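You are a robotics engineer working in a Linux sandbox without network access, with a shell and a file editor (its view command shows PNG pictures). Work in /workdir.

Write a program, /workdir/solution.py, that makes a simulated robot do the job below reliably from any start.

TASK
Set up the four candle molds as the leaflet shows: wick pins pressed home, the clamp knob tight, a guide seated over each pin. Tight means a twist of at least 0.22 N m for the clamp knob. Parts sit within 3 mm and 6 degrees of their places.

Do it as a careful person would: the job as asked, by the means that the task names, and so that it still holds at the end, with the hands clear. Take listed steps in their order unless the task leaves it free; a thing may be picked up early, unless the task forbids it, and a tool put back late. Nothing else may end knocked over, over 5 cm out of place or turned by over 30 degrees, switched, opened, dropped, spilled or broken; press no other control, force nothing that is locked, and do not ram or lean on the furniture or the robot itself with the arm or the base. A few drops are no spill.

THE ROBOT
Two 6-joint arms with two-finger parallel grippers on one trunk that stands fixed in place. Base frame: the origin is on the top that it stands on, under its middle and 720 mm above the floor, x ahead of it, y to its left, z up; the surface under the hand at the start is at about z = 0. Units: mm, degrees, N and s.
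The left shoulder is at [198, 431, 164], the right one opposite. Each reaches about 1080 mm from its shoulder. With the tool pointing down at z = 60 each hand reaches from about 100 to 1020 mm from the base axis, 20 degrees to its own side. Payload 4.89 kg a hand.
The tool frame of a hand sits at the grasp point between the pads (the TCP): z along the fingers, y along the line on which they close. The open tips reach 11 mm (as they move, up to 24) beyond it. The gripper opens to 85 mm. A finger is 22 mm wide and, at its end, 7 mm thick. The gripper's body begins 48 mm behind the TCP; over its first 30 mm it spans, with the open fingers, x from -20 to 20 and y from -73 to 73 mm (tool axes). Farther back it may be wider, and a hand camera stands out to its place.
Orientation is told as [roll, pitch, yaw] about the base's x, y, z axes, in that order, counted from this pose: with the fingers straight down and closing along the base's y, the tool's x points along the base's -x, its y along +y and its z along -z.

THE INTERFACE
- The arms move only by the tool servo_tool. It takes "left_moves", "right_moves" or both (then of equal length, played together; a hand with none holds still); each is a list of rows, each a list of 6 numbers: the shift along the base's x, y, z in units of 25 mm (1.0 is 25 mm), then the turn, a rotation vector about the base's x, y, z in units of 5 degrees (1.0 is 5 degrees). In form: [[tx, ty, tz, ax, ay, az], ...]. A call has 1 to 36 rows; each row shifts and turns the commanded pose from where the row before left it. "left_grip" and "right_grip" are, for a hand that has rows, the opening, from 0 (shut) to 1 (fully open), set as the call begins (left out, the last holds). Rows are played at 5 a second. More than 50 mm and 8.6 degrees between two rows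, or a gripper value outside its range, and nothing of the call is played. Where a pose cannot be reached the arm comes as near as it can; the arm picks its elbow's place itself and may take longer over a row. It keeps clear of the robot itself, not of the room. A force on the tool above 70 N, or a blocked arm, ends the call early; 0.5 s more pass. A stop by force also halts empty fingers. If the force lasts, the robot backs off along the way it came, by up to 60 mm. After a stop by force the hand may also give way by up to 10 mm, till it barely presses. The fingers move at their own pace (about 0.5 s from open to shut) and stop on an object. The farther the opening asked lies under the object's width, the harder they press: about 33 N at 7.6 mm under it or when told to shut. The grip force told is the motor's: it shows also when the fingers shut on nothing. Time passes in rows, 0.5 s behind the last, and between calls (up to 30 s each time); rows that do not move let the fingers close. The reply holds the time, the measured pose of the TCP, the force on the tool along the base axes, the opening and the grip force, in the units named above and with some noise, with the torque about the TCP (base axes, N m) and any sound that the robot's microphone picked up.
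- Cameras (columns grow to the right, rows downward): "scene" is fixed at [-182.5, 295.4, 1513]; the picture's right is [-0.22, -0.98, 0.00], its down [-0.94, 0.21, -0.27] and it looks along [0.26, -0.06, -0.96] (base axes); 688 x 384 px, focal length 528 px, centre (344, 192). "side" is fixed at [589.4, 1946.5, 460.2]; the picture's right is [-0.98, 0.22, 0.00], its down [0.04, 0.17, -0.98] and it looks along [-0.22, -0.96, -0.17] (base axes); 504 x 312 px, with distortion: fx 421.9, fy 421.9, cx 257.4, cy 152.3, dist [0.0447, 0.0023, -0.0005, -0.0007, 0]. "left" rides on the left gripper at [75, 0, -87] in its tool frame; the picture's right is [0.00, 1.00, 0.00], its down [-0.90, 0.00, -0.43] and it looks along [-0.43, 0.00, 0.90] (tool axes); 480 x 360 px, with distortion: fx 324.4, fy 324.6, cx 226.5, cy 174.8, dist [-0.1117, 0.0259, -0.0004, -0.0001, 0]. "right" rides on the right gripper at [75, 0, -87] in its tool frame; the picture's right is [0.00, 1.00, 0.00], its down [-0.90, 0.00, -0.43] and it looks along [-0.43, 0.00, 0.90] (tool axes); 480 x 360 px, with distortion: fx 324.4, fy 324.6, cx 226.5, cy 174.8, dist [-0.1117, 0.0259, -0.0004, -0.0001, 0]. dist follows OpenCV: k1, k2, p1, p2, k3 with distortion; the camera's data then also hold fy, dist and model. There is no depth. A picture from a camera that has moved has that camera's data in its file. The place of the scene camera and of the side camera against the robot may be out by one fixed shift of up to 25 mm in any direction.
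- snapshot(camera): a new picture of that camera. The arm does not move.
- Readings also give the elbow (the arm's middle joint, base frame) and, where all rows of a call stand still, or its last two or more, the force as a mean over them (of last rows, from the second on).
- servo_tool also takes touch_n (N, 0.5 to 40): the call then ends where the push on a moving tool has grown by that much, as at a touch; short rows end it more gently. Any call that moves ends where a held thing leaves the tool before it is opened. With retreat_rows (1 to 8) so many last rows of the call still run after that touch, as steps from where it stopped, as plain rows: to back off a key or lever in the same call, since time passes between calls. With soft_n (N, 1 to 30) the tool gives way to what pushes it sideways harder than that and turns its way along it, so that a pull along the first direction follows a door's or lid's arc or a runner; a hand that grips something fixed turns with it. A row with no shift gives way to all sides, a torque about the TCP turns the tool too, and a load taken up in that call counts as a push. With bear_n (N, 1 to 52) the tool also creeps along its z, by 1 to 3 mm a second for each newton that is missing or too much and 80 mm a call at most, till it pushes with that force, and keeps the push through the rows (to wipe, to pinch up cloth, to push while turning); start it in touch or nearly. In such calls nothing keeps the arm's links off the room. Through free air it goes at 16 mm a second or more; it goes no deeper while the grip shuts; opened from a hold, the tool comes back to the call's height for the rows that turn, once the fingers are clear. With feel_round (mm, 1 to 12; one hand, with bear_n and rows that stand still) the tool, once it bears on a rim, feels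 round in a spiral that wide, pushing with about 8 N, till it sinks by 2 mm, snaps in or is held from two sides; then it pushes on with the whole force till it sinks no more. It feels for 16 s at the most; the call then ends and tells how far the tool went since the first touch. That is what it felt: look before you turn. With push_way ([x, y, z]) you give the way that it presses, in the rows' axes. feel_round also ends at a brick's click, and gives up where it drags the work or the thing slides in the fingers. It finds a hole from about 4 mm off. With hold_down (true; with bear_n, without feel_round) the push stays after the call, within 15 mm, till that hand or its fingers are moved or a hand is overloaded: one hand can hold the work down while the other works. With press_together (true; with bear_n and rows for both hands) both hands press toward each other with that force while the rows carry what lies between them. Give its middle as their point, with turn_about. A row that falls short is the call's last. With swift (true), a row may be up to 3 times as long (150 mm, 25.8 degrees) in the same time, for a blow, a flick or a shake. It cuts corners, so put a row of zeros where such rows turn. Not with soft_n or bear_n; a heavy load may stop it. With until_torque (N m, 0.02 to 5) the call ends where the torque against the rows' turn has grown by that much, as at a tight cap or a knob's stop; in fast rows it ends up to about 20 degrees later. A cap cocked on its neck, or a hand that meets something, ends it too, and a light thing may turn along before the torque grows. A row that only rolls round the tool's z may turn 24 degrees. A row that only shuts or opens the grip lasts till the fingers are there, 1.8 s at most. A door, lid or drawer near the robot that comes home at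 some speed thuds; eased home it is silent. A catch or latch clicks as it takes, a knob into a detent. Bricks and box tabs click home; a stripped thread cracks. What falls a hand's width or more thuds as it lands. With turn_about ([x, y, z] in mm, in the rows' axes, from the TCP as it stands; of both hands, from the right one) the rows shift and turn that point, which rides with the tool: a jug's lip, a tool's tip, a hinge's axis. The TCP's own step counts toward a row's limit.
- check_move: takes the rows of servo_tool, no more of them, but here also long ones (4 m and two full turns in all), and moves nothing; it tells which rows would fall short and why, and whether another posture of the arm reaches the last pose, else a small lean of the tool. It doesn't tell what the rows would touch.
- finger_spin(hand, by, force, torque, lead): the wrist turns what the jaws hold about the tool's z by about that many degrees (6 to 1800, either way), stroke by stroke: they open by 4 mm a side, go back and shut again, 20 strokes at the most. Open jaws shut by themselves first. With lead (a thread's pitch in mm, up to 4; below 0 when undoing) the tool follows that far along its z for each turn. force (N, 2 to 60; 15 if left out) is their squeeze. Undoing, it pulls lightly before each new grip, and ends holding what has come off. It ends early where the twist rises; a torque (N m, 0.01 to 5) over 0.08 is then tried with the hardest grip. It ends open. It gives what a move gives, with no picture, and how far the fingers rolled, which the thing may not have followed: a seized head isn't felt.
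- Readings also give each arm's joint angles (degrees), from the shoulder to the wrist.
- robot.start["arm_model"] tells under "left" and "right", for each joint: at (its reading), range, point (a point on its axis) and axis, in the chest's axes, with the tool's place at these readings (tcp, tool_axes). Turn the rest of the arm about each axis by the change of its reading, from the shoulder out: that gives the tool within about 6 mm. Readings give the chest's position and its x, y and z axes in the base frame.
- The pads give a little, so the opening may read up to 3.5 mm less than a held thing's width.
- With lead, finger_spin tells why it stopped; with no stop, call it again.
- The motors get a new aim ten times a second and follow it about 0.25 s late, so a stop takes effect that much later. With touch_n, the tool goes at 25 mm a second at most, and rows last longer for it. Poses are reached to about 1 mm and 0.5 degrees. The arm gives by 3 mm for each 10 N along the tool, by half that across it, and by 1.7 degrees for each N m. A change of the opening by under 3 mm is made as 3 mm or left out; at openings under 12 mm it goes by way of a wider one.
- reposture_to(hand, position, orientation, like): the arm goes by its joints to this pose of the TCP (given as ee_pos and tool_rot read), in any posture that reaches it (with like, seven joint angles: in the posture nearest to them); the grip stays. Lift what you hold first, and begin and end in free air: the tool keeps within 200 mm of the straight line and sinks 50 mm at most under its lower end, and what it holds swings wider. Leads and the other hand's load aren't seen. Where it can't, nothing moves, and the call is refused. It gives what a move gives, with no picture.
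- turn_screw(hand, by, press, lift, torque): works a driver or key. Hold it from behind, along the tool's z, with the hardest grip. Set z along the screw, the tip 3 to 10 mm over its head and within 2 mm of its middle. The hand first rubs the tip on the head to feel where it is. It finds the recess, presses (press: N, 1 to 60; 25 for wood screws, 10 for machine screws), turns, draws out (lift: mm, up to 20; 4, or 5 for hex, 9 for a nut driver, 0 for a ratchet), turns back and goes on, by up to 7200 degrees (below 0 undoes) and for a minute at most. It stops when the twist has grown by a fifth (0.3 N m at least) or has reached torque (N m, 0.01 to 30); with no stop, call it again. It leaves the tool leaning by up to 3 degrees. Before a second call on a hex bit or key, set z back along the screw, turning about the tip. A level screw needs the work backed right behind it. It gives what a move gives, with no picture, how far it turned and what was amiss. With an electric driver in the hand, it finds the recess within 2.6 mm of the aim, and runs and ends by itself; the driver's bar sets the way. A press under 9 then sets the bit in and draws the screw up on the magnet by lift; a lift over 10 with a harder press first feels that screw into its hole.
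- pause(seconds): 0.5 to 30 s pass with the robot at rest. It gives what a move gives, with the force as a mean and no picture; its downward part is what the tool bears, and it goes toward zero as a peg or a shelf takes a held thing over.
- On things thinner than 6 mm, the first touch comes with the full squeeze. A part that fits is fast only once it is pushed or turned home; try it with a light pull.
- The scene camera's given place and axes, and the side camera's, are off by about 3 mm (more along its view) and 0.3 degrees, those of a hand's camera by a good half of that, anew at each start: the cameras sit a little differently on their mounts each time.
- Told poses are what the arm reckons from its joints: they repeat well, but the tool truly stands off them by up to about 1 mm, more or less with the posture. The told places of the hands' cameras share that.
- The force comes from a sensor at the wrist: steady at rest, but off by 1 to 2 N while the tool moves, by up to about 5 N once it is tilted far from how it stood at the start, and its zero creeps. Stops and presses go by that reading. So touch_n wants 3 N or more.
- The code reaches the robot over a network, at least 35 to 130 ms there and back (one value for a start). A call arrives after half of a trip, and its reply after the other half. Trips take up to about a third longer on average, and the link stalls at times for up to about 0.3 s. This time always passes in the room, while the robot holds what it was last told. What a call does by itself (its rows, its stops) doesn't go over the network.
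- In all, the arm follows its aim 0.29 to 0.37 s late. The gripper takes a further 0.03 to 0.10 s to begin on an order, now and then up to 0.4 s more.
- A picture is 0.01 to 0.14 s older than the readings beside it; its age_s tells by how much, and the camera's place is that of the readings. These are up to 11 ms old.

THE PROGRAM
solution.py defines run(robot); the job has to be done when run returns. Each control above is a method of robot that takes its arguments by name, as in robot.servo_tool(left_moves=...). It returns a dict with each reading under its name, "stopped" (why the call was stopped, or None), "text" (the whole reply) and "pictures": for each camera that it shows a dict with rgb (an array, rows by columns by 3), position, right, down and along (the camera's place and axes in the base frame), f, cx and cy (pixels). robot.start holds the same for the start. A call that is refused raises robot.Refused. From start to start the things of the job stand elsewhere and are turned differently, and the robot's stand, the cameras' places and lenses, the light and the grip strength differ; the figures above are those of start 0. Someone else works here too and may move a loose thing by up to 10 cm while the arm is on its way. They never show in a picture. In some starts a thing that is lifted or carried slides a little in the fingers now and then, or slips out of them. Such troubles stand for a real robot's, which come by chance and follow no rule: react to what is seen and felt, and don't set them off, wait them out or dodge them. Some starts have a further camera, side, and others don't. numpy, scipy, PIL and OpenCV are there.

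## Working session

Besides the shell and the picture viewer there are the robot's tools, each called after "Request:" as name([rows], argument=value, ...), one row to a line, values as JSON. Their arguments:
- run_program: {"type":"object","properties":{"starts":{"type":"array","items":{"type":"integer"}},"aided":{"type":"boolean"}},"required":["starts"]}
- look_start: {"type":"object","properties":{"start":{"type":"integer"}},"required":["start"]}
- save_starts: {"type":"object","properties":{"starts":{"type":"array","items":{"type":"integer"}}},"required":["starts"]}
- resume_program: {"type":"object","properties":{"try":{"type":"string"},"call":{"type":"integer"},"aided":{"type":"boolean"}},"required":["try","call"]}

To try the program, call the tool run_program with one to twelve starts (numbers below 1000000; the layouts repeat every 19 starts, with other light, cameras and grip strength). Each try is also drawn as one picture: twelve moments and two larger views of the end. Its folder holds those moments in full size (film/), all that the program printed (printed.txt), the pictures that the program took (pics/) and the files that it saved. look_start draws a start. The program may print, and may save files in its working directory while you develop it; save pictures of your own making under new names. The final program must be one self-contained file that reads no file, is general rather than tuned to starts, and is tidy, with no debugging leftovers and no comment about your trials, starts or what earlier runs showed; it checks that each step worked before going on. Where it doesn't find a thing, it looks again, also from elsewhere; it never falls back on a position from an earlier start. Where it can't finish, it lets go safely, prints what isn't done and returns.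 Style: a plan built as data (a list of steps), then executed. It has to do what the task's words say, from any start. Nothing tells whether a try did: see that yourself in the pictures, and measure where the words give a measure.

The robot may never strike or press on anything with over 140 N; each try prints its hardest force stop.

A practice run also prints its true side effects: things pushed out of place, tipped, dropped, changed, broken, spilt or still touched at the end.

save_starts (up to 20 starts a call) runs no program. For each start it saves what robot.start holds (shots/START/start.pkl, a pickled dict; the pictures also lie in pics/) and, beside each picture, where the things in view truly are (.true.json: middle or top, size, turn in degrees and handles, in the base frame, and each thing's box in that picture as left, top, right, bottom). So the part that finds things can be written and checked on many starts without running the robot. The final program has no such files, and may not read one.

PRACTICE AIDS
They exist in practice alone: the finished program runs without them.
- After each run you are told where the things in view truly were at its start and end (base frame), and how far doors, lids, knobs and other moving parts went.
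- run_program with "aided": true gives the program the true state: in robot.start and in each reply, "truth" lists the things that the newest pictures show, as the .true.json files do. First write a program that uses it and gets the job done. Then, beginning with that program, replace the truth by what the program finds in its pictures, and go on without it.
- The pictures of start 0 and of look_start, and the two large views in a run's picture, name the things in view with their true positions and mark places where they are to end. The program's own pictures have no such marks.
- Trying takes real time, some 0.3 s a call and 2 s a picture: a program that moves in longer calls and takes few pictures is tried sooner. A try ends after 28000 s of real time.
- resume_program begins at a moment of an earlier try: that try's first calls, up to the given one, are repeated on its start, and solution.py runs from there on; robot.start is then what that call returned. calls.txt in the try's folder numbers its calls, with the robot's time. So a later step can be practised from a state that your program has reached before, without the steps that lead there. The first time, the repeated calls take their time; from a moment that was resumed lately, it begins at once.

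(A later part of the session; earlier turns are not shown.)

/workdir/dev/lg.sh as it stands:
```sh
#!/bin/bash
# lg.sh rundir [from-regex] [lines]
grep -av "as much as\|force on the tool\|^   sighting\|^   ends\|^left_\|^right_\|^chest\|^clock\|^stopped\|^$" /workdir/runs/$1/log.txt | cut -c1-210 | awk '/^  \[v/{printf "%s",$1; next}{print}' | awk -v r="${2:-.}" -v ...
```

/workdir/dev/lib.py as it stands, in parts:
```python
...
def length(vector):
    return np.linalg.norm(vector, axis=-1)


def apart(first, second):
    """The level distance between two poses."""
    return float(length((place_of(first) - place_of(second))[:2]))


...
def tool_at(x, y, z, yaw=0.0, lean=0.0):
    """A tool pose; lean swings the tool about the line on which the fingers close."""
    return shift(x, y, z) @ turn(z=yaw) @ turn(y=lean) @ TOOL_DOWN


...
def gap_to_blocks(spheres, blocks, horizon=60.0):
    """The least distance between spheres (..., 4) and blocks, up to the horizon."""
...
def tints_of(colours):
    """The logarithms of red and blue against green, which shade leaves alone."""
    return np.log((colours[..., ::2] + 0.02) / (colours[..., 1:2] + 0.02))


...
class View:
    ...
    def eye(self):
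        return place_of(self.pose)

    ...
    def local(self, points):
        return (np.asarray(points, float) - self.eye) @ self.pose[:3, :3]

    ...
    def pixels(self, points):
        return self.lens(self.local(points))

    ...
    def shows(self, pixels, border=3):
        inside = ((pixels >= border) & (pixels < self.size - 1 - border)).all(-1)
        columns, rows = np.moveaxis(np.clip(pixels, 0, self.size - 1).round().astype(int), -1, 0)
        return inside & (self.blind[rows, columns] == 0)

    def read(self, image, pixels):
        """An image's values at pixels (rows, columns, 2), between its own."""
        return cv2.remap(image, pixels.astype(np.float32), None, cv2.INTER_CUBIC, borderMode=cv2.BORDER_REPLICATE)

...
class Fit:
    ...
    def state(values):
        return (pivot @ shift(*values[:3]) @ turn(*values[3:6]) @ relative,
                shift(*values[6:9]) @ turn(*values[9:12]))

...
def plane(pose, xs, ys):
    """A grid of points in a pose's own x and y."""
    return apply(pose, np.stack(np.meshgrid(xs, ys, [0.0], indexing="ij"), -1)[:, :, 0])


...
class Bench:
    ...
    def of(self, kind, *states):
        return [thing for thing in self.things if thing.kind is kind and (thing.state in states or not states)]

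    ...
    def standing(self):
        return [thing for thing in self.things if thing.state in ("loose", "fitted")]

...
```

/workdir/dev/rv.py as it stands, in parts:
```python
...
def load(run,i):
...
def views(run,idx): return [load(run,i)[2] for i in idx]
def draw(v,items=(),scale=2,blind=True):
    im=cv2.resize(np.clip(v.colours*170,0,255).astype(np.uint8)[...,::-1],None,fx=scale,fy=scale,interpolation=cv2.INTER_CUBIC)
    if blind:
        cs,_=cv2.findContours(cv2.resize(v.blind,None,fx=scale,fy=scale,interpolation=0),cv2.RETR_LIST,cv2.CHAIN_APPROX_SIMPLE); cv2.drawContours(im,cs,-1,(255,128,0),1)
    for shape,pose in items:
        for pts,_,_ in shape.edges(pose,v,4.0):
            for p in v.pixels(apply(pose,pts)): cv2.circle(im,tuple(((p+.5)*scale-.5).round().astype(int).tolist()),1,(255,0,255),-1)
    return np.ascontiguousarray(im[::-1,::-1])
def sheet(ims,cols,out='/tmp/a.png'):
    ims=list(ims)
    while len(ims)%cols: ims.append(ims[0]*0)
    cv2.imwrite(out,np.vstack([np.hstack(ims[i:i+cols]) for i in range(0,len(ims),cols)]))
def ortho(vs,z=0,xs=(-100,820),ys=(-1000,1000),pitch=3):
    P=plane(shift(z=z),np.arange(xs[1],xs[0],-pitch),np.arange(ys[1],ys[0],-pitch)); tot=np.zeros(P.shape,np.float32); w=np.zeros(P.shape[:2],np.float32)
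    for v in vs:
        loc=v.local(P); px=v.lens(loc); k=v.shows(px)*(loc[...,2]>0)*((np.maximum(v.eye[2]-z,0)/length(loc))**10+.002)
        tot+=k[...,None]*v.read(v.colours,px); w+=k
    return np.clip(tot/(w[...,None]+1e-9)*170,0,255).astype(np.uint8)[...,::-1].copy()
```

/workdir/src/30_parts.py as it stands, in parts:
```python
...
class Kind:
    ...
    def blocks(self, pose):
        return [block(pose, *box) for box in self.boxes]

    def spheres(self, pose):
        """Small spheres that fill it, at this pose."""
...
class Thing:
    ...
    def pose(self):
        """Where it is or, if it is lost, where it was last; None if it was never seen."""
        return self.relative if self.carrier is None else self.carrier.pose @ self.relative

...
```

View /tmp/a.png

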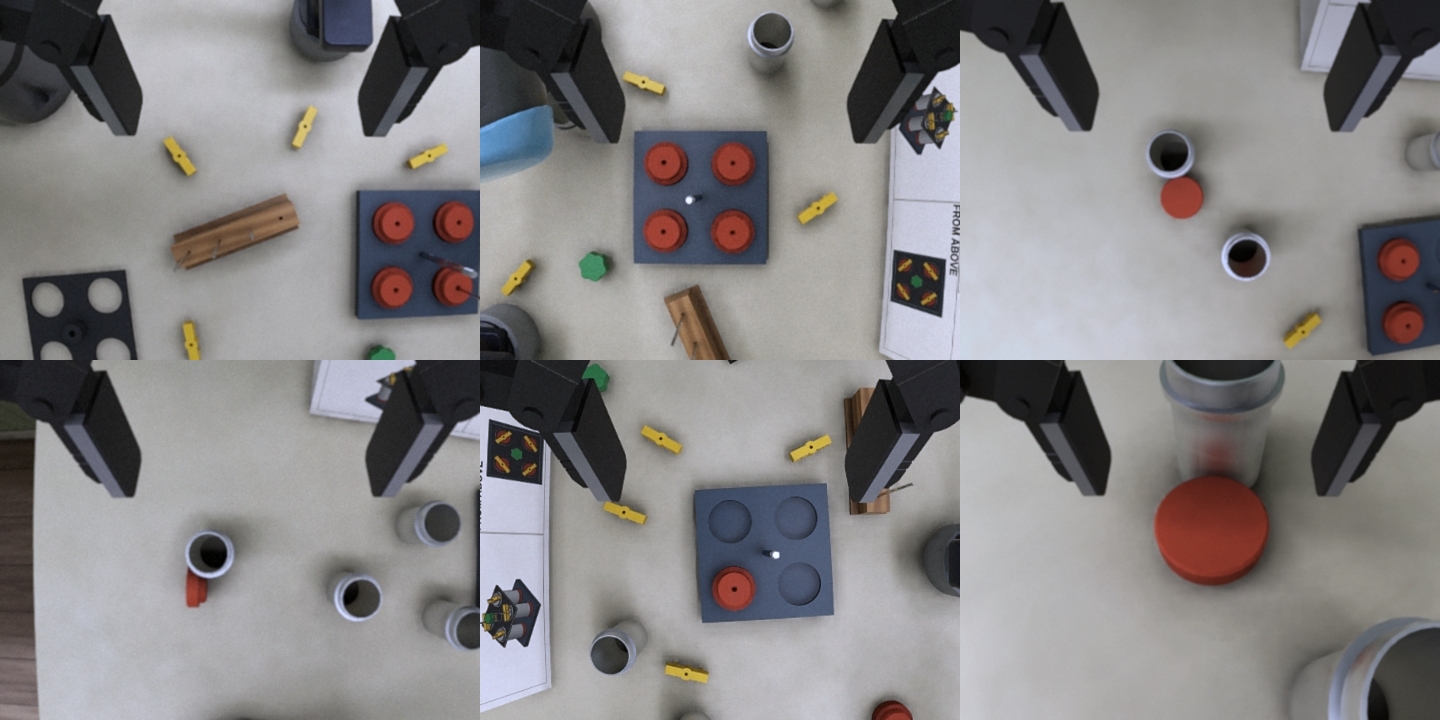

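```bash
cd /workdir; echo "--- 22"; dev/lg.sh 026_start22 | cut -c1-150 | head -24;  grep -a "   stop" runs/026_start22/log.txt; echo "--- 25"; grep -a -B3 -A3 "passed its limit" runs/026_start25/log.txt | cut -c1-220; echo "--- 32"; dev/lg.sh 026_start32 "seat seal 4" 14; grep -a "   stop" runs/026_start32/log.txt | tail -3;  echo "--- 36"; dev/lg.sh 026_start36 | cut -c1-150| head -16; echo '--- 24'; dev/lg.sh 026_start24 | cut -c1-120 | head -22
```

```text
--- 22
== find the parts 0 real 0 cpu 0
[v001  looked left 1 lost: ['pin rack', 'clamp plate', 'rubber seal', 'rubber seal', 'clamp knob', 'pin guide', 'pin guide', 'pin guide', 'wick pin', 
[v002  looked left 2 lost: ['pin rack', 'clamp plate', 'rubber seal', 'rubber seal', 'clamp knob', 'pin guide', 'pin guide', 'pin guide', 'wick pin', 
[v003  looked left 3 lost: ['pin rack', 'clamp plate', 'clamp knob', 'pin guide', 'pin guide', 'wick pin', 'wick pin', 'wick pin', 'wick pin'] True
[v004  looked right 4 lost: [] True
[v005  looked right 5 lost: [] True
[v006  looked right 6 lost: [] True
[v007  looked right 7 lost: [] True
[v008  looked right 8 lost: [] True
[v009  looked right 9 lost: [] True
[v010  looked right 10 lost: [] True
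[v011  looked left 11 lost: [] True
[v012  looked left 12 lost: [] True
[v013  looked left 13 lost: [] True
[v014  looked left 14 lost: [] True
[v015  looked right 15 lost: [] True
!! find the parts: not found: leaflet
== find the parts 114 real 156 cpu 11
[v016  looked left 1 lost: [] True
[v017  looked left 2 lost: [] True
[v018  looked left 3 lost: [] True
[v019  looked right 4 lost: [] True
[v020  looked right 5 lost: [] True
[v021  looked right 6 lost: [] True
   stop right stopped in row 17 (right hand): the force on the tool passed its limit at 70 N (the readin 75.1 (374.5 -641.7 393.1 | -2.4 -6.5 -37.5) [0.3 4.5 1.6] 326.8
--- 25
  sight rubber seal (0.2 0.2 0.0 | 0.0 0.0 0.0) 0.95 1.0
  closed 48.8 21.7 [0.07 0.13 3.16]
set aside (345.0 480.0 0.0 | 0.0 0.0 -30.0)
   stop left stopped in row 25 (left hand): the force on the tool passed its limit at 82 N (the reading 43.1 (354.3 480.2 90.4 | -1.7 14.6 -15.9) [-0.1  2.   0.9] 303.6
!! seat seal 4: the rubber seal has left the left hand
== find the parts 304 real 412 cpu 26
  [v035 left]
--- 32
== seat seal 4 290 real 410 cpu 25
take rubber seal left (204.9 398.1 18.7 | -0.0 72.0 -60.0) 290.3
[v030  sight rubber seal (0.8 -0.2 0.0 | 0.0 0.0 0.0) 1.0 1.0
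!! seat seal 4: the fingers met something beside the rubber seal
== find the parts 309 real 431 cpu 27
[v031  looked left 1 lost: [] False
== seat seal 4 316 real 443 cpu 30
take rubber seal left (205.7 397.8 18.7 | -0.0 72.0 -60.0) 316.5
[v032  sight rubber seal (0.2 -0.2 0.0 | 0.0 0.0 0.0) 1.0 1.0
!! seat seal 4: the fingers met something beside the rubber seal
== find the parts 332 real 460 cpu 31
[v033  looked left 1 lost: [] False
== seat seal 4 337 real 469 cpu 34
take rubber seal left (205.4 397.9 18.7 | -0.0 72.0 -60.0) 336.8
   stop left stopped in row 7 (left hand): the force on the tool changed by as much as was asked; the c 77.1 (214.0 383.0 24.1 | -0.1 71.7 -60.0) [-0.8  1.6  1.1] 348.2
   stop left stopped in row 7 (left hand): the force on the tool changed by as much as was asked; the c 77.1 (214.3 384.1 24.3 | -0.3 71.8 -60.2) [-0.9  1.4  0.7] 370.6
   stop left stopped in row 9 (left hand): the force on the tool changed by as much as was asked; the c 77.1 (211.8 387.4 23.5 | -0.0 71.3 -60.1) [-1.2  3.8  6. ] 394.2
--- 36
== find the parts 0 real 0 cpu 0
[v001  looked left 1 lost: ['pin rack', 'clamp plate', 'clamp knob', 'pin guide', 'pin guide', 'pin guide', 'pin guide', 'wick pin', 'wick pin', 'wick
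[v002  looked left 2 lost: ['pin rack', 'clamp plate', 'clamp knob', 'pin guide', 'pin guide', 'pin guide', 'pin guide', 'wick pin', 'wick pin', 'wick
[v003  looked left 3 lost: ['clamp plate', 'clamp knob', 'pin guide', 'pin guide', 'pin guide'] True
[v004  looked left 4 lost: ['clamp plate', 'clamp knob', 'pin guide', 'pin guide', 'pin guide'] True
[v005  looked left 5 lost: ['clamp plate', 'clamp knob', 'pin guide', 'pin guide', 'pin guide'] True
[v006  looked left 6 lost: ['clamp plate', 'clamp knob', 'pin guide', 'pin guide', 'pin guide'] True
[v007   leaflet (556.0 -8.0 0.0 | 0.0 27.7 0.0) (558.7 -12.0 0.0 | 0.0 27.7 1.9) 0.57 0.94
  looked left 7 lost: ['clamp plate', 'clamp knob', 'pin guide', 'pin guide', 'pin guide'] True
!! find the parts: not found: clamp plate, clamp knob, pin guide, pin guide, pin guide
== find the parts 51 real 86 cpu 13
[v008  looked left 1 lost: ['clamp plate', 'clamp knob', 'pin guide', 'pin guide', 'pin guide'] True
[v009  looked left 2 lost: ['clamp plate', 'clamp knob', 'pin guide', 'pin guide', 'pin guide'] True
[v010  looked left 3 lost: ['clamp plate', 'clamp knob', 'pin guide', 'pin guide', 'pin guide'] True
[v011  looked left 4 lost: ['clamp plate', 'clamp knob', 'pin guide', 'pin guide', 'pin guide'] True
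[v012  looked left 5 lost: ['clamp plate', 'clamp knob', 'pin guide', 'pin guide', 'pin guide'] True
--- 24
== find the parts 0 real 0 cpu 0
[v001  looked left 1 lost: ['pin rack', 'clamp plate', 'mold tube', 'pin guide', 'pin guide', 'wick pin', 'wick pin', 'w
[v002  looked left 2 lost: ['pin rack', 'clamp plate', 'mold tube', 'pin guide', 'pin guide', 'wick pin', 'wick pin', 'w
[v003  looked left 3 lost: ['pin rack', 'clamp plate', 'pin guide', 'wick pin', 'wick pin', 'wick pin', 'wick pin'] True
[v004   leaflet (524.0 196.0 0.0 | 0.0 27.7 -2.0) (526.2 196.9 0.0 | 0.0 27.7 -1.2) 0.52 0.64
  looked left 4 lost: ['clamp plate', 'pin guide'] True
[v005   leaflet (524.0 196.0 0.0 | 0.0 27.7 -2.0) (525.9 196.9 0.0 | 0.0 27.7 -1.2) 0.56 0.58
  looked left 5 lost: ['clamp plate', 'pin guide'] True
[v006   leaflet (524.0 196.0 0.0 | 0.0 27.7 -2.0) (525.9 196.9 0.0 | 0.0 27.7 -1.2) 0.56 0.58
  looked left 6 lost: ['clamp plate', 'pin guide'] True
[v007   leaflet (524.0 196.0 0.0 | 0.0 27.7 -2.0) (522.2 198.5 0.0 | 0.0 27.7 -2.3) 0.54 0.76
  looked left 7 lost: ['clamp plate', 'pin guide'] False
[v008  looked right 8 lost: ['clamp plate'] False
!! find the parts: not found: clamp plate
== find the parts 56 real 99 cpu 16
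[v009  looked left 1 lost: ['clamp plate'] False
[v010  looked left 2 lost: ['clamp plate'] False
[v011  looked left 3 lost: ['clamp plate'] False
[v012  looked right 4 lost: ['clamp plate'] False
[v013  looked right 5 lost: [] False
== check the right camera 80 real 138 cpu 22
[v014[v015[v016[v017[v018  mount right 5 (2.8 -0.9 2.7 | 0.0 -0.1 -0.1) (274.6 200.5 0.0 | 0.0 0.0 -0.0) 1.0
```

```bash
cd /workdir; grep -a "left the\|thud" runs/02[2345]*/log.txt | cut -c1-220; for f in runs/026*/log.txt; do echo $f $(grep -a "in hand" $f | sed 's/.*free (\([^)]*\)).*/\1/' | awk '{m=0; for(i=1;i<=3;i++) if($i>2.5||$i<-2.5) m=1; if($6>4||$6<-4) m=1; if(m) printf "[%d: %s] ",NR,$0} END{print "n=" NR}'); done
```

```text
runs/024_start10/log.txt:   stop right stopped in row 10 (right hand): the held thing left the tool; the commanded pose is now th 49.6 (234.4 -71.1 39.3 | 0.0 -0.1 -45.0) [0.4 0.3 1. ]  clock: 238.8
runs/024_start10/log.txt:stopped in row 10 (right hand): the held thing left the tool; the commanded pose is now the measured one
runs/024_start10/log.txt:   stop left stopped in row 3 (left hand): the held thing left the tool; the commanded pose is now the  50.0 (245.5 221.8 27.9 | 0.3 -0.3 -59.9) [-0.07 -0.45  0.56]  clock: 259.6
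runs/024_start10/log.txt:stopped in row 3 (left hand): the held thing left the tool; the commanded pose is now the measured one
runs/024_start11/log.txt:   stop right stopped in row 3 (right hand): the held thing left the tool; the commanded pose is now the 50.8 (199.7 -16.9 28.5 | -0.1 0.1 89.8) [-0.34  0.14  0.37]  clock: 168.6
runs/024_start11/log.txt:stopped in row 3 (right hand): the held thing left the tool; the commanded pose is now the measured one
runs/024_start11/log.txt:!! seat seal 1: the rubber seal has left the right hand
runs/026_start20/log.txt [1: -0.0 0.7 -2.1 | 0.0 6.8 0.8] [4: 2.3 0.8 -1.8 | 0.1 5.7 1.1] n=14
runs/026_start21/log.txt [1: -0.0 -0.4 -1.3 | 0.0 5.5 0.6] [4: 0.5 0.4 -2.6 | 0.0 8.6 0.3] n=4
runs/026_start22/log.txt n=0
runs/026_start23/log.txt [2: 1.5 -0.6 -3.7 | 0.0 9.7 0.3] [6: -4.1 -0.1 4.2 | -0.0 -7.4 0.2] n=14
runs/026_start24/log.txt [1: 1.5 -0.7 -1.0 | -0.0 5.4 -0.2] [3: -0.8 0.6 -0.8 | -0.0 4.5 -0.3] n=4
runs/026_start25/log.txt [2: 1.1 -0.5 -2.3 | 0.0 7.9 0.4] n=3
runs/026_start27/log.txt [2: -0.2 1.0 -1.6 | 0.1 5.4 1.2] [3: 0.6 -0.4 -2.1 | -0.0 7.6 -0.3] n=3
runs/026_start28/log.txt [1: 2.5 -0.7 -3.1 | -0.0 9.6 -0.6] [6: -4.1 0.4 2.9 | -0.0 -7.6 0.5] n=14
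runs/026_start32/log.txt n=3
runs/026_start34/log.txt n=0
runs/026_start35/log.txt [5: -2.5 -0.0 2.3 | 0.0 -5.7 -0.1] [8: -2.2 -0.5 0.7 | -0.0 -4.3 0.1] [14: -3.2 0.7 4.2 | -0.0 2.4 -0.2] n=14
runs/026_start36/log.txt n=0
```

```bash
cd /workdir/dev; cat > /tmp/v1.py <<'E'
import sys; sys.path.insert(0,'/workdir/dev')
from rv import *
lib.log=lambda *a,**k:None
for i in (5,15,20,24,25,26,27,28,29,30,33):
    b,arm,v=load('026_start25',i)
    print(i,[(t.state[:2],t.pose[:2,3].round().tolist()) for t in b.of(tube)+b.of(seal) if t.pose is not None])
for i in range(1,16):
    print(i, load('026_start22',i)[0].side, end='; ')
print()
for i in range(1,8):
    print(i, load('026_start36',i)[0].side, end='; ')
o=[ortho(views('026_start22',range(1,16))),ortho(views('026_start36',range(1,8))),ortho(views('026_start25',range(1,6))),ortho(views('026_start24',range(1,9)))]
sheet(o,2)
E
OMP_NUM_THREADS=1 python3 /tmp/v1.py; cd ..; dev/lg.sh 026_start25 "seat seal 3" 12
```

```text
5 [('lo', [320.0, 455.0]), ('lo', [430.0, 525.0]), ('lo', [446.0, 192.0]), ('lo', [555.0, 340.0]), ('lo', [341.0, 613.0]), ('lo', [295.0, 363.0]), ('lo', [232.0, 518.0]), ('lo', [89.0, 235.0])]
15 [('lo', [81.0, 551.0]), ('lo', [430.0, 522.0]), ('lo', [447.0, 193.0]), ('lo', [555.0, 340.0]), ('lo', [341.0, 613.0]), ('lo', [296.0, 366.0]), ('lo', [232.0, 518.0]), ('lo', [89.0, 235.0])]
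20 [('lo', [83.0, 550.0]), ('lo', [430.0, 523.0]), ('lo', [445.0, 194.0]), ('lo', [555.0, 340.0]), ('lo', [340.0, 612.0]), ('lo', [295.0, 365.0]), ('lo', [233.0, 517.0]), ('lo', [90.0, 233.0])]
24 [('lo', [83.0, 550.0]), ('lo', [430.0, 523.0]), ('lo', [445.0, 194.0]), ('lo', [555.0, 340.0]), ('lo', [340.0, 612.0]), ('fi', [307.0, 239.0]), ('lo', [233.0, 517.0]), ('lo', [89.0, 233.0])]
25 [('lo', [83.0, 550.0]), ('lo', [430.0, 523.0]), ('lo', [445.0, 194.0]), ('lo', [555.0, 340.0]), ('lo', [340.0, 612.0]), ('fi', [307.0, 239.0]), ('lo', [233.0, 517.0]), ('he', [89.0, 234.0])]
26 [('lo', [83.0, 550.0]), ('lo', [430.0, 523.0]), ('lo', [445.0, 194.0]), ('lo', [555.0, 340.0]), ('lo', [340.0, 612.0]), ('fi', [306.0, 239.0]), ('lo', [233.0, 517.0]), ('fi', [223.0, 229.0])]
27 [('lo', [83.0, 550.0]), ('lo', [430.0, 523.0]), ('lo', [445.0, 194.0]), ('lo', [555.0, 340.0]), ('lo', [340.0, 612.0]), ('fi', [307.0, 239.0]), ('lo', [233.0, 517.0]), ('fi', [223.0, 229.0])]
28 [('lo', [83.0, 550.0]), ('lo', [430.0, 523.0]), ('lo', [445.0, 194.0]), ('lo', [555.0, 340.0]), ('lo', [340.0, 612.0]), ('fi', [307.0, 239.0]), ('lo', [233.0, 517.0]), ('fi', [223.0, 229.0])]
29 [('lo', [83.0, 550.0]), ('lo', [429.0, 523.0]), ('lo', [445.0, 194.0]), ('lo', [555.0, 340.0]), ('lo', [414.0, 615.0]), ('fi', [307.0, 239.0]), ('lo', [232.0, 518.0]), ('fi', [223.0, 229.0])]
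30 [('lo', [83.0, 550.0]), ('lo', [429.0, 523.0]), ('lo', [445.0, 194.0]), ('lo', [555.0, 340.0]), ('lo', [415.0, 615.0]), ('fi', [307.0, 239.0]), ('lo', [232.0, 518.0]), ('fi', [223.0, 229.0])]
33 [('lo', [83.0, 550.0]), ('lo', [429.0, 523.0]), ('lo', [445.0, 194.0]), ('lo', [555.0, 340.0]), ('fi', [233.0, 145.0]), ('fi', [306.0, 238.0]), ('lo', [232.0, 518.0]), ('fi', [223.0, 229.0])]
1 -590.0; 2 -590.0; 3 -590.0; 4 -590.0; 5 -840.0; 6 -840.0; 7 -840.0; 8 -840.0; 9 -840.0; 10 -1055.0; 11 -1055.0; 12 -1055.0; 13 -1055.0; 14 -1055.0; 15 -1055.0; 
1 -590.0; 2 -590.0; 3 -590.0; 4 -590.0; 5 -590.0; 6 -590.0; 7 -590.0; == seat seal 3 223 real 304 cpu 20
take rubber seal left (340.5 611.6 28.3 | 0.0 0.0 15.0) 147.5
[v027  sight rubber seal (0.0 0.0 0.0 | 0.0 0.0 0.0) 0.0 1.0
!! seat seal 3: the rubber seal is not where it was
== find the parts 242 real 321 cpu 20
[v028  looked left 1 lost: [] False
== seat seal 3 246 real 329 cpu 23
take rubber seal left (414.5 615.1 28.3 | 0.0 0.0 -30.0) 245.9
[v029  sight rubber seal (0.1 0.2 0.0 | 0.0 0.0 0.0) 1.0 1.0
[v030  sight rubber seal (0.1 0.0 0.0 | 0.0 0.0 0.0) 0.96 1.0
  closed 48.8 21.0 [0.21 0.88 3.18]
[v031  in hand (0.6 0.4 -0.0 | -0.0 0.0 -0.0) 1.0 free (0.5 0.4 0.2 | 0.0 -0.1 -0.4) 1.0 48.8
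```

View /tmp/a.png

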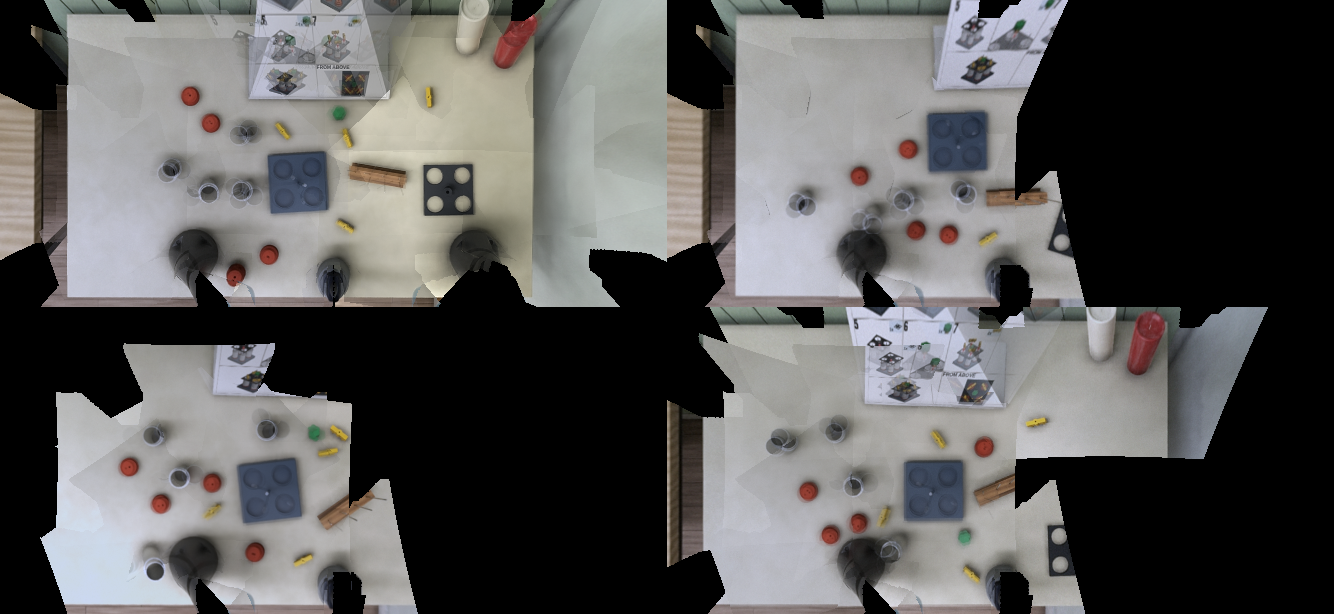

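```bash
cd /workdir/dev; cat > /tmp/v1.py <<'E'
import sys; sys.path.insert(0,'/workdir/dev')
from rv import *
lib.log=lambda *a,**k:None
b,arm,v=load('026_start32',30)
print([(t.kind.name,t.pose[:2,3].round().tolist()) for t in b.standing() if apart(t.pose,arm.pose)<300], arm.pose.round(2))
p=tool_at(214,383,24.1,-60,71.7)
g=arm.spheres(p,77)
for k,s in g.items():
    if s.size: print(k,(s[...,2]-s[...,3]).min().round(1),[(t.kind.name,round(gap_to_blocks(s,t.kind.blocks(t.pose)),1)) for t in b.standing() if gap_to_blocks(s,t.kind.blocks(t.pose))<30])
f=cv2.imread(sorted(glob.glob('/workdir/runs/026_start32/film/*'))[-2]); print(f.shape, sorted(glob.glob('/workdir/runs/026_start32/film/*')))
a=draw(v,scale=1.5,blind=False) if 0 else draw(v,scale=1,blind=False)
sheet([cv2.resize(a,(640,480)),cv2.resize(f,(640,480))],2)
E
OMP_NUM_THREADS=1 python3 /tmp/v1.py; ls ../shots; cat ../shots/3/pics/000_scene.json; python3 -c "
import json;d=json.load(open('/workdir/shots/3/pics/000_scene.true.json'));print(str(d)[:600]); print([t.get('name') for t in (d if isinstance(d,list) else d.get('things',[]))])"
```

```text
[('mold base', [195.0, 124.0]), ('rubber seal', [238.0, 164.0]), ('rubber seal', [152.0, 83.0]), ('rubber seal', [198.0, 411.0]), ('rubber seal', [154.0, 167.0]), ('mold tube', [359.0, 345.0]), ('mold tube', [294.0, 430.0]), ('mold tube', [458.0, 337.0]), ('pin guide', [332.0, 250.0]), ('pin guide', [329.0, 180.0])] [[ -0.15   0.87  -0.48 225.2 ]
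 [  0.27   0.5    0.82 363.4 ]
 [  0.95  -0.    -0.31  31.8 ]
 [  0.     0.     0.     1.  ]]
column -28.0 []
upper arm 102.0 []
forearm 149.7 []
wrist 34.5 [('mold base', np.float64(29.6)), ('pin guide', np.float64(17.8))]
hand 9.8 [('rubber seal', np.float64(17.2)), ('mold tube', np.float64(16.9)), ('mold tube', np.float64(13.8)), ('pin guide', np.float64(28.0))]
(400, 640, 3) ['/workdir/runs/026_start32/film/00_0s.png', '/workdir/runs/026_start32/film/01_29s.png', '/workdir/runs/026_start32/film/02_55s.png', '/workdir/runs/026_start32/film/03_83s.png', '/workdir/runs/026_start32/film/04_112s.png', '/workdir/runs/026_start32/film/05_146s.png', '/workdir/runs/026_start32/film/06_168s.png', '/workdir/runs/026_start32/film/07_200s.png', '/workdir/runs/026_start32/film/08_246s.png', '/workdir/runs/026_start32/film/09_300s.png', '/workdir/runs/026_start32/film/10_356s.png', '/workdir/runs/026_start32/film/11_417s.png']
0
1
10
11
12
13
14
15
16
17
18
2
3
4
5
6
7
8
9
{"position": [-29.5, -143.0, 1144.8], "right": [0.5573, -0.8303, 0.0], "down": [-0.7593, -0.5097, -0.4045], "along": [0.3358, 0.2254, -0.9146], "f": 466.8, "cx": 344.0, "cy": 192.0, "age_s": 0.067}{'time_s': 0.0, 'things': [{'name': 'mold base', 'centre': [275.0, 107.0, 62.0], 'size': [170.0, 170.0, 124.0], 'yaw': -87.0, 'tilt': 0, 'foot_top_z': [0.0, 124.0], 'box': [284, 193, 374, 280]}, {'name': 'rubber seal', 'centre': [451.0, 367.0, 12.0], 'size': [54.0, 54.0, 23.0], 'yaw': 92.0, 'tilt': 0, 'foot_top_z': [0.0, 23.0], 'box': [280, 129, 299, 147]}, {'name': 'mold tube', 'centre': [416.0, 261.0, 38.0], 'size': [54.0, 54.0, 75.0], 'yaw': -87.0, 'tilt': 0, 'foot_top_z': [0.0, 75.0], 'box': [301, 146, 322, 175]}, {'name': 'pin guide', 'centre': [147.0, -36.0, 10.0], 'size': [56.0, 16.0, 1
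['mold base', 'rubber seal', 'mold tube', 'pin guide', 'rubber seal', 'mold tube', 'pin guide', 'rubber seal', 'mold tube', 'pin guide', 'rubber seal', 'mold tube', 'pin guide', 'clamp plate', 'wick pin', 'wick pin']
```

View /tmp/a.png

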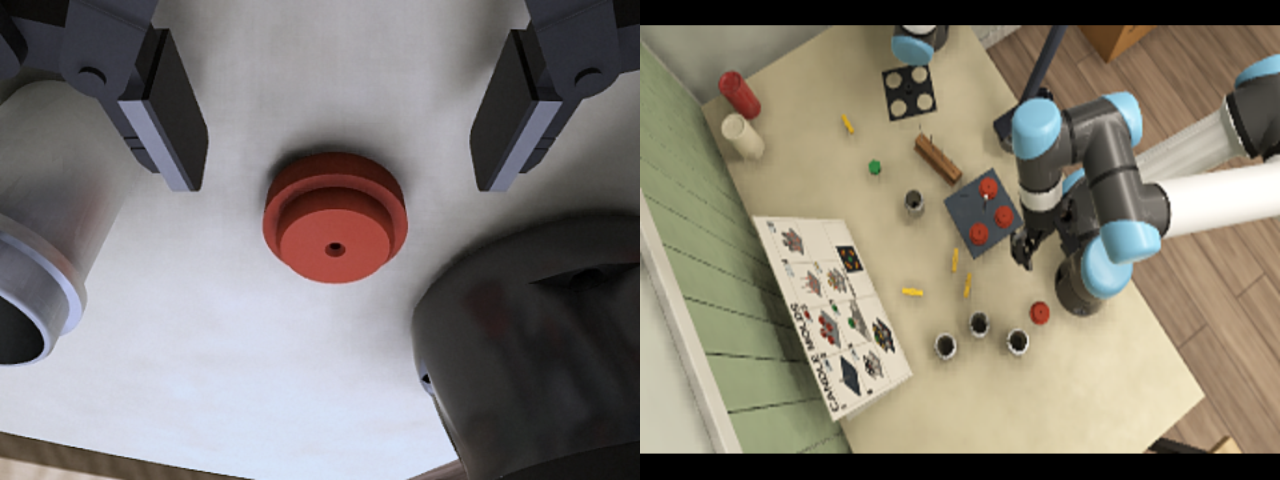

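```bash
cd /workdir; grep -a "   stop" runs/026_start32/log.txt | tail -5 | cut -c100-; grep -a "take rubber" runs/026_start32/log.txt | tail -5; tail -32 runs/026_start32/calls.txt | cut -c1-220 | head -14; echo; grep -ah "^take" runs/02[2-6]*/log.txt | awk '{for(i=1;i<=NF;i++) if($i=="|") print $2,$3,$(i+2)}' | sed 's/-0.0/0.0/' | awk '{printf "%s %s %d\n",$1,$2,$3+0.5}' | sort | uniq -c
```

```text
he c 77.1 (214.1 383.1 24.4 | -0.5 71.9 -60.4) [-1.3  1.9  1.4] 306.4
he c 77.1 (213.6 383.4 24.7 | 0.3 71.9 -59.5) [-0.7  1.6  1.1] 329.1
he c 77.1 (214.0 383.0 24.1 | -0.1 71.7 -60.0) [-0.8  1.6  1.1] 348.2
he c 77.1 (214.3 384.1 24.3 | -0.3 71.8 -60.2) [-0.9  1.4  0.7] 370.6
he c 77.1 (211.8 387.4 23.5 | -0.0 71.3 -60.1) [-1.2  3.8  6. ] 394.2
take rubber seal left (204.9 398.1 18.7 | -0.0 72.0 -60.0) 290.3
take rubber seal left (205.7 397.8 18.7 | -0.0 72.0 -60.0) 316.5
take rubber seal left (205.4 397.9 18.7 | -0.0 72.0 -60.0) 336.8
take rubber seal left (205.5 397.7 18.7 | -0.0 72.0 -60.0) 359.4
take rubber seal left (205.5 397.7 18.7 | -0.0 72.0 -60.0) 381.7
135 346.0 s servo_tool
136 346.1 s snapshot
137 348.2 s servo_tool
138 349.5 s servo_tool
139 350.9 s servo_tool
140 355.9 s servo_tool
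141 357.1 s servo_tool
142 358.2 s servo_tool
143 359.4 s servo_tool
144 359.4 s snapshot
145 368.4 s servo_tool
146 368.5 s snapshot
147 370.6 s servo_tool
148 371.9 s servo_tool

      6 clamp knob 0
      7 clamp plate 0
      4 clamp plate 15
     26 mold tube 0
      2 mold tube 15
      1 mold tube 30
     24 pin guide 0
      2 pin guide 15
      2 pin guide 30
     61 rubber seal 0
      2 rubber seal 15
      3 rubber seal 30
      6 rubber seal 45
      5 rubber seal 72
     26 wick pin 0
```

```bash
cd /workdir/dev; cat > /tmp/v1.py <<'E'
import pickle,cv2,numpy as np
ims=[]
for n in range(19):
    s=pickle.load(open(f'/workdir/shots/{n}/start.pkl','rb')); p=s['pictures']['scene']
    print(n,np.round(p['position']),p['rgb'].shape,round(p['f']),'side' in s['pictures'],s['left_ee_pos'],s['right_ee_pos'], s['chest position'])
    ims.append(cv2.resize(p['rgb'][...,::-1],(400,224),interpolation=cv2.INTER_AREA))
ims.append(ims[0]*0)
cv2.imwrite('/tmp/a.png',np.vstack([np.hstack(ims[i:i+4]) for i in range(0,20,4)]))
E
python3 /tmp/v1.py
```

```text
0 [-182.  295. 1513.] (384, 688, 3) 528 True [163.0, 803.8, 402.6] [385.3, 50.0, 310.6] [-0.0, 0.1, 164.0]
1 [ 169.  -90. 1207.] (384, 688, 3) 334 True [559.7, 316.0, 305.6] [505.8, -243.2, 397.9] [-0.0, 0.1, 164.1]
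2 [ -71.    0. 1182.] (384, 688, 3) 433 True [451.3, 434.1, 392.4] [388.0, -19.9, 374.8] [0.0, -0.1, 164.1]
3 [ -30. -143. 1145.] (384, 688, 3) 467 True [386.9, 519.3, 363.9] [388.1, 23.9, 345.4] [-0.1, 0.1, 164.1]
4 [ 592.  412. 1147.] (384, 688, 3) 528 True [299.2, 764.5, 337.9] [385.0, 49.8, 379.2] [-0.1, 0.1, 164.1]
5 [ 535.   58. 1231.] (384, 688, 3) 410 True [89.9, 768.6, 279.3] [653.4, -281.9, 279.3] [0.0, -0.1, 163.9]
6 [ 620.  162. 1228.] (384, 688, 3) 440 True [165.0, 805.0, 377.4] [653.2, -281.8, 271.8] [-0.1, -0.2, 163.9]
7 [ 111.  -71. 1533.] (384, 688, 3) 487 True [166.0, 806.0, 335.0] [468.0, 80.0, 370.2] [0.1, -0.2, 164.0]
8 [ -40.  -44. 1160.] (384, 688, 3) 453 True [527.0, 191.8, 391.9] [540.8, -282.4, 336.5] [-0.0, -0.0, 163.9]
9 [ 474.  323. 1542.] (384, 688, 3) 528 True [321.8, 349.1, 366.0] [386.9, 36.7, 324.1] [-0.1, -0.1, 164.1]
10 [ 171.  -23. 1232.] (384, 688, 3) 268 True [467.8, 80.3, 390.6] [591.5, -443.5, 376.9] [0.0, 0.0, 164.1]
11 [-148. -194. 1183.] (384, 688, 3) 409 True [385.2, -45.4, 300.2] [349.8, -504.2, 364.5] [0.1, 0.1, 163.9]
12 [  35.   41. 1188.] (384, 688, 3) 406 True [350.2, 500.1, 327.8] [473.3, 31.4, 402.1] [0.3, 0.1, 163.9]
13 [-221. -280. 1046.] (384, 688, 3) 528 True [315.2, 787.7, 315.3] [388.3, 10.6, 371.6] [-0.0, -0.0, 164.0]
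14 [ -15.  -50. 1205.] (384, 688, 3) 438 True [537.0, 162.7, 350.3] [517.5, -215.8, 332.4] [-0.2, 0.0, 164.1]
15 [ -68. -116. 1148.] (384, 688, 3) 528 True [485.4, 281.6, 374.7] [535.4, -168.3, 320.0] [-0.0, 0.1, 164.1]
16 [ 207.  -60. 1237.] (384, 688, 3) 504 True [464.3, 100.4, 404.2] [502.2, -324.8, 393.8] [0.1, -0.1, 164.1]
17 [  22.   81. 1195.] (384, 688, 3) 396 True [455.5, 465.4, 349.4] [653.6, -281.8, 272.0] [-0.2, 0.0, 164.0]
18 [ 545.  102. 1186.] (384, 688, 3) 440 True [374.9, 534.4, 300.6] [653.6, -282.0, 300.7] [0.1, 0.1, 164.1]
```

View /tmp/a.png

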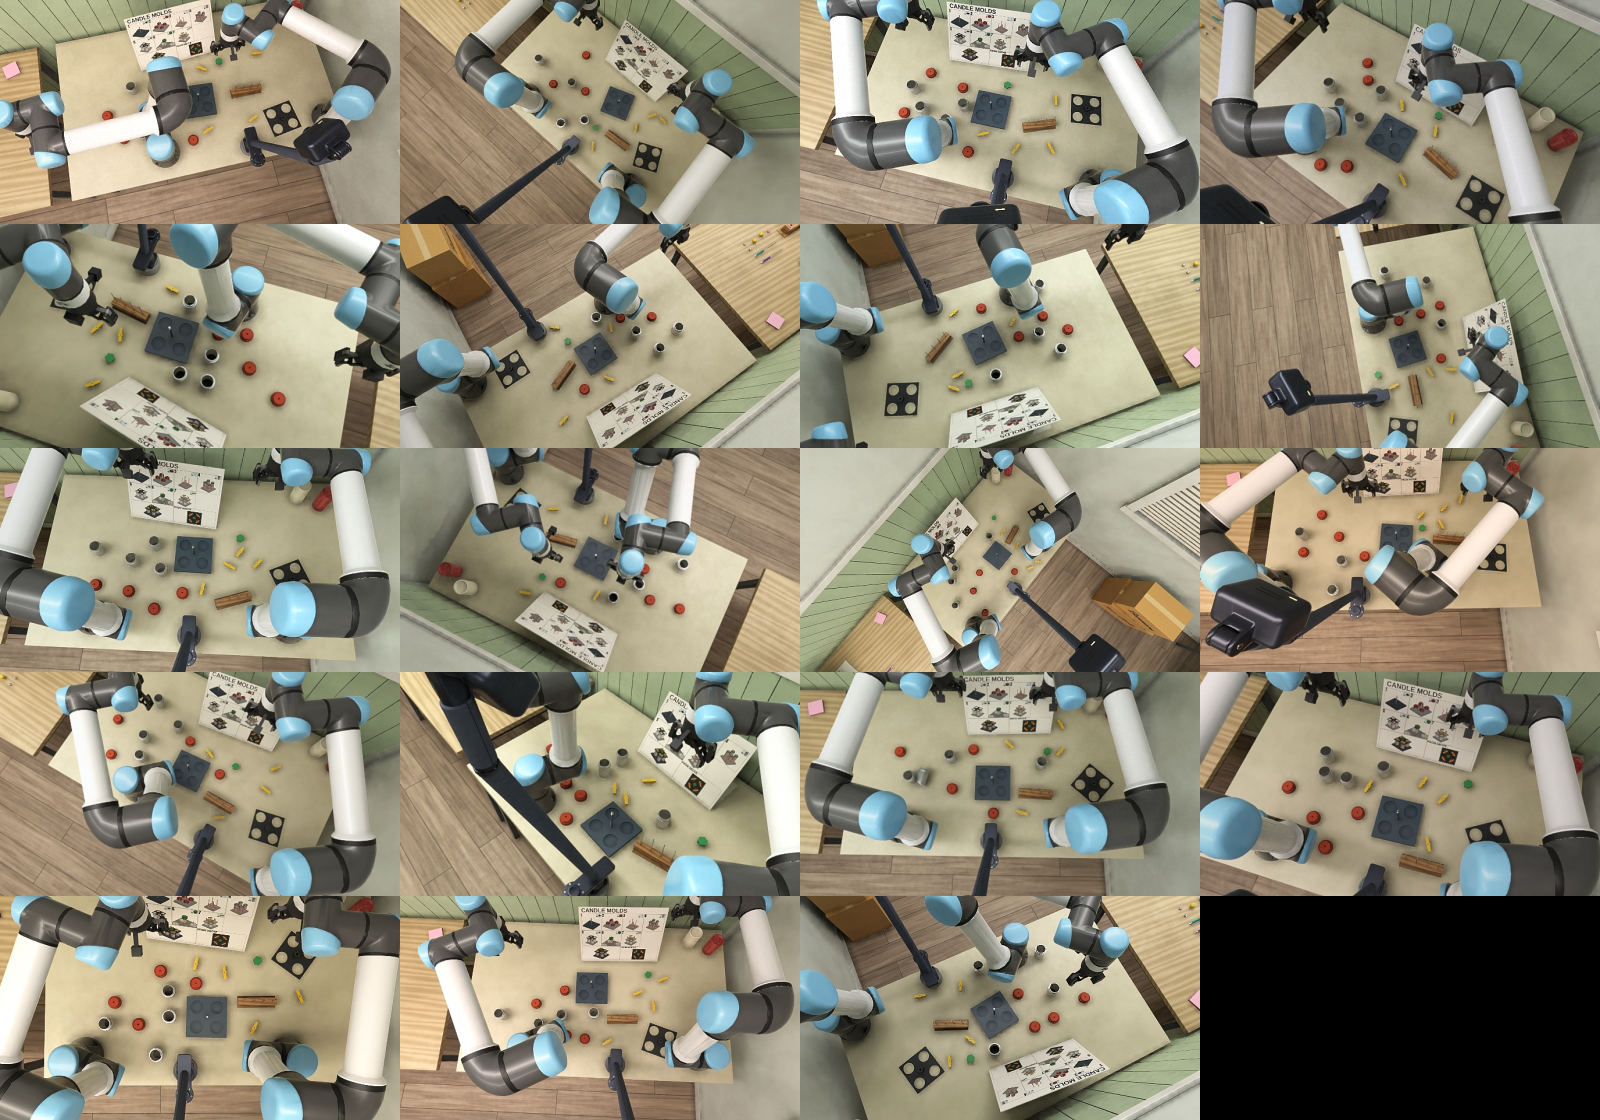

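```bash
cd /workdir; for f in runs/026_start2[038]/log.txt runs/026_start35/log.txt; do echo $f; awk '/== press home/{on=1} /== stand tube/{on=0} on' $f | grep -a "SOUND\|lowered\|felt" | cut -c1-80 | tr '\n' ';'; echo; done; grep -ah SOUND runs/026*/log.txt | sed 's/\].*//' | sort | uniq -c
cd dev; cat > /tmp/v1.py <<'E'
import sys; sys.path.insert(0,'/workdir/dev')
from rv import *
import os
lib.log=lambda *a,**k:None
def tint2(v):
    pts=plane(np.eye(4),np.arange(60,480,8.),np.arange(-480,480,8.)); px=v.pixels(pts); ok=v.shows(px)&(v.local(pts)[...,2]>0)
    c=v.read(cv2.blur(v.rgb.astype(np.float32)/170,(5,5)),px)[ok]; c=c[c.mean(1)>0.45]; t=tints_of(c); m=np.median(t,0)
    for w in (0.1,0.06,0.04): m=np.median(t[length(t-m)<w],0)
    return m,len(t)
for run in sorted(os.listdir('/workdir/runs')):
    if run[:3] not in('026','024','022'): continue
    out={'left':[],'right':[]}
    for i in range(1,9):
        b,arm,v=load(run,i)
        if arm.pose[2,3]<330: break
        if not out[arm.name]: out[arm.name].append('old %.2f %.2f |'%tuple(arm.tint))
        if len(out[arm.name])<4: out[arm.name].append('%.2f %.2f'%tuple(tint2(v)[0]))
    print(run,' L',', '.join(out['left']),'   R',', '.join(out['right']))
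E
OMP_NUM_THREADS=1 python3 /tmp/v1.py
```

```text
runs/026_start20/log.txt
   SOUND ['heard: snap'] 397.3;  lowered -1.4 True [0.2 1.1] [2.1 1.7 1.8] 3.1;   SOUND ['heard: snap'] 430.5;  lowered -2.3 True [0.9 0.5] [ 0.6 -1.   2.5] 3.1;   SOUND ['heard: snap'] 468.3;  lowered -1.5 True [0.7 1. ] [0.1 0.  2.1] 3.1;   SOUND ['heard: snap'] 508.3;  lowered -1.1 True [0.9 0.1] [1.5 0.4 1.6] 3.1;
runs/026_start23/log.txt
   SOUND ['heard: snap'] 360.7;  lowered -2.3 True [1.6 0.6] [1.  1.  2.3] 3.2;   SOUND ['heard: snap'] 401.7;  lowered -0.5 True [ 1.3 -0.2] [ 0.6 -1.6  2.4] 3.2;   SOUND ['heard: snap'] 450.2;  lowered -2.6 False [1.7 1.5] [ 0.2 -3.5 33.4] 3.2;   SOUND ['heard: snap'] 489.2;  lowered -2.4 False [0.2 0.7] [-3.8 -3.2 30.9] 3.2;
runs/026_start28/log.txt
   SOUND ['heard: snap'] 431.9;  lowered -2.1 True [1.3 0.1] [ 0.7 -0.7  1.1] 3.3;   SOUND ['heard: snap'] 468.4;  lowered -2.5 True [ 0.9 -0.7] [ 1.7 -1.   1.8] 3.3;   SOUND ['heard: snap'] 520.1;  lowered -1.9 True [0.4 0.8] [0.8 1.9 1.3] 3.3;   SOUND ['heard: snap'] 562.7;  lowered -2.4 True [0.2 0.7] [0.  0.6 1.7] 3.3;
runs/026_start35/log.txt
   SOUND ['heard: snap'] 356.8;  lowered -2.1 True [0.7 0.6] [-0.7 -0.8  2.7] 3.2;   SOUND ['heard: snap'] 398.0;  lowered -2.1 True [1.2 0.7] [2.1 0.8 2.8] 3.2;   SOUND ['heard: snap'] 444.6;  lowered -1.7 True [1.5 0.4] [-0.6 -0.9  3.2] 3.2;   SOUND ['heard: snap'] 482.4;  lowered -1.7 True [0.9 0.2] [1.7 0.4 2.4] 3.2;
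     17    SOUND ['heard: snap'
      2    SOUND ['heard: thud'Traceback (most recent call last):
  File "/tmp/v1.py", line 14, in <module>
    b,arm,v=load(run,i)
            ~~~~^^^^^^^
  File "/workdir/dev/rv.py", line 9, in load
    d=pickle.load(open(f'/workdir/runs/{run}/v{i:03d}.pkl','rb')); n=int(run.split('start')[1])
                  ~~~~^^^^^^^^^^^^^^^^^^^^^^^^^^^^^^^^^^^^^^^^^^
FileNotFoundError: [Errno 2] No such file or directory: '/workdir/runs/022_start0/v001.pkl'
```

```bash
cd /workdir/dev; sed -i "s/not in('026','024','022')/not in('026','024')/" /tmp/v1.py; OMP_NUM_THREADS=1 python3 /tmp/v1.py
```

```text
024_start10  L old 0.06 -0.15 |, 0.06 -0.14    R 
024_start11  L old 0.05 -0.18 |, 0.05 -0.17    R 
024_start12  L old 0.06 -0.20 |, 0.07 -0.20    R 
024_start7  L old 0.08 -0.19 |, 0.10 -0.20    R 
026_start20  L old 0.05 -0.18 |, 0.06 -0.18    R 
026_start21  L old 0.06 -0.20 |, 0.06 -0.20    R 
026_start22  L old 0.02 -0.16 |, 0.03 -0.16    R 
026_start23  L old 0.08 -0.25 |, 0.09 -0.25    R 
026_start24  L old 0.03 -0.16 |, 0.04 -0.18    R 
026_start25  L old 0.06 -0.21 |, 0.07 -0.22    R 
026_start27  L old 0.06 -0.17 |, 0.07 -0.18    R 
026_start28  L old 0.03 -0.18 |, 0.04 -0.18    R 
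026_start32  L old 0.07 -0.23 |, 0.09 -0.23    R 
026_start34  L old 0.04 -0.21 |, 0.05 -0.21    R 
026_start35  L old 0.05 -0.20 |, 0.05 -0.19    R 
026_start36  L old 0.00 -0.18 |, 0.01 -0.17    R 
```

```bash
cd /workdir/dev; sed -i "s/if arm.pose\[2,3\]<330: break/if arm.calibrated or b.base.pose is not None and apart(arm.pose,b.base.pose)<5: break/" /tmp/v1.py; OMP_NUM_THREADS=1 python3 /tmp/v1.py
```

```text
024_start10  L old 0.06 -0.15 |, 0.06 -0.14, 0.06 -0.15, 0.06 -0.13    R old 0.08 -0.22 |, 0.08 -0.19, 0.08 -0.19, 0.08 -0.20
024_start11  L old 0.05 -0.18 |, 0.05 -0.17, 0.05 -0.18, 0.05 -0.16    R old 0.05 -0.23 |, 0.05 -0.19, 0.05 -0.18, 0.05 -0.20
024_start12  L old 0.06 -0.20 |, 0.07 -0.20, 0.07 -0.22, 0.07 -0.21    R old 0.05 -0.21 |, 0.05 -0.20, 0.05 -0.21, 0.05 -0.21
024_start7  L old 0.08 -0.19 |, 0.10 -0.20, 0.10 -0.22, 0.10 -0.21    R old 0.04 -0.20 |, 0.04 -0.19, 0.04 -0.20, 0.04 -0.20
026_start20  L old 0.05 -0.18 |, 0.06 -0.18, 0.06 -0.19, 0.06 -0.17    R old 0.07 -0.24 |, 0.07 -0.21, 0.07 -0.22, 0.08 -0.23
026_start21  L old 0.06 -0.20 |, 0.06 -0.20, 0.06 -0.22, 0.06 -0.20    R old 0.05 -0.20 |, 0.05 -0.17, 0.05 -0.18, 0.05 -0.19
026_start22  L old 0.02 -0.16 |, 0.03 -0.16, 0.03 -0.18, 0.03 -0.16    R old -0.03 -0.01 |, -0.01 -0.10, -0.01 -0.11, -0.00 -0.12
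026_start23  L old 0.08 -0.25 |, 0.09 -0.25, 0.10 -0.27, 0.09 -0.25    R old 0.10 -0.24 |, 0.09 -0.23
026_start24  L old 0.03 -0.16 |, 0.04 -0.18, 0.04 -0.20, 0.04 -0.18    R old 0.07 -0.21 |, 0.07 -0.20
026_start25  L old 0.06 -0.21 |, 0.07 -0.22, 0.08 -0.24, 0.07 -0.22    R old 0.13 -0.25 |, 0.13 -0.25
026_start27  L old 0.06 -0.17 |, 0.07 -0.18, 0.07 -0.19, 0.07 -0.17    R old 0.06 -0.21 |, 0.06 -0.19, 0.06 -0.19, 0.06 -0.20
026_start28  L old 0.03 -0.18 |, 0.04 -0.18, 0.04 -0.20, 0.04 -0.18    R old 0.09 -0.24 |, 0.09 -0.22, 0.09 -0.23, 0.09 -0.23
026_start32  L old 0.07 -0.23 |, 0.09 -0.23, 0.09 -0.25, 0.09 -0.23    R old 0.02 -0.19 |, 0.02 -0.18, 0.02 -0.18, 0.02 -0.19
026_start34  L old 0.04 -0.21 |, 0.05 -0.21, 0.05 -0.22, 0.05 -0.20    R old 0.04 -0.21 |, 0.04 -0.20, 0.04 -0.20, 0.04 -0.22
026_start35  L old 0.05 -0.20 |, 0.05 -0.19, 0.05 -0.20, 0.05 -0.19    R old 0.05 -0.16 |, 0.05 -0.15, 0.05 -0.15, 0.05 -0.16
026_start36  L old 0.00 -0.18 |, 0.01 -0.17, 0.01 -0.19, 0.01 -0.18    R 
```

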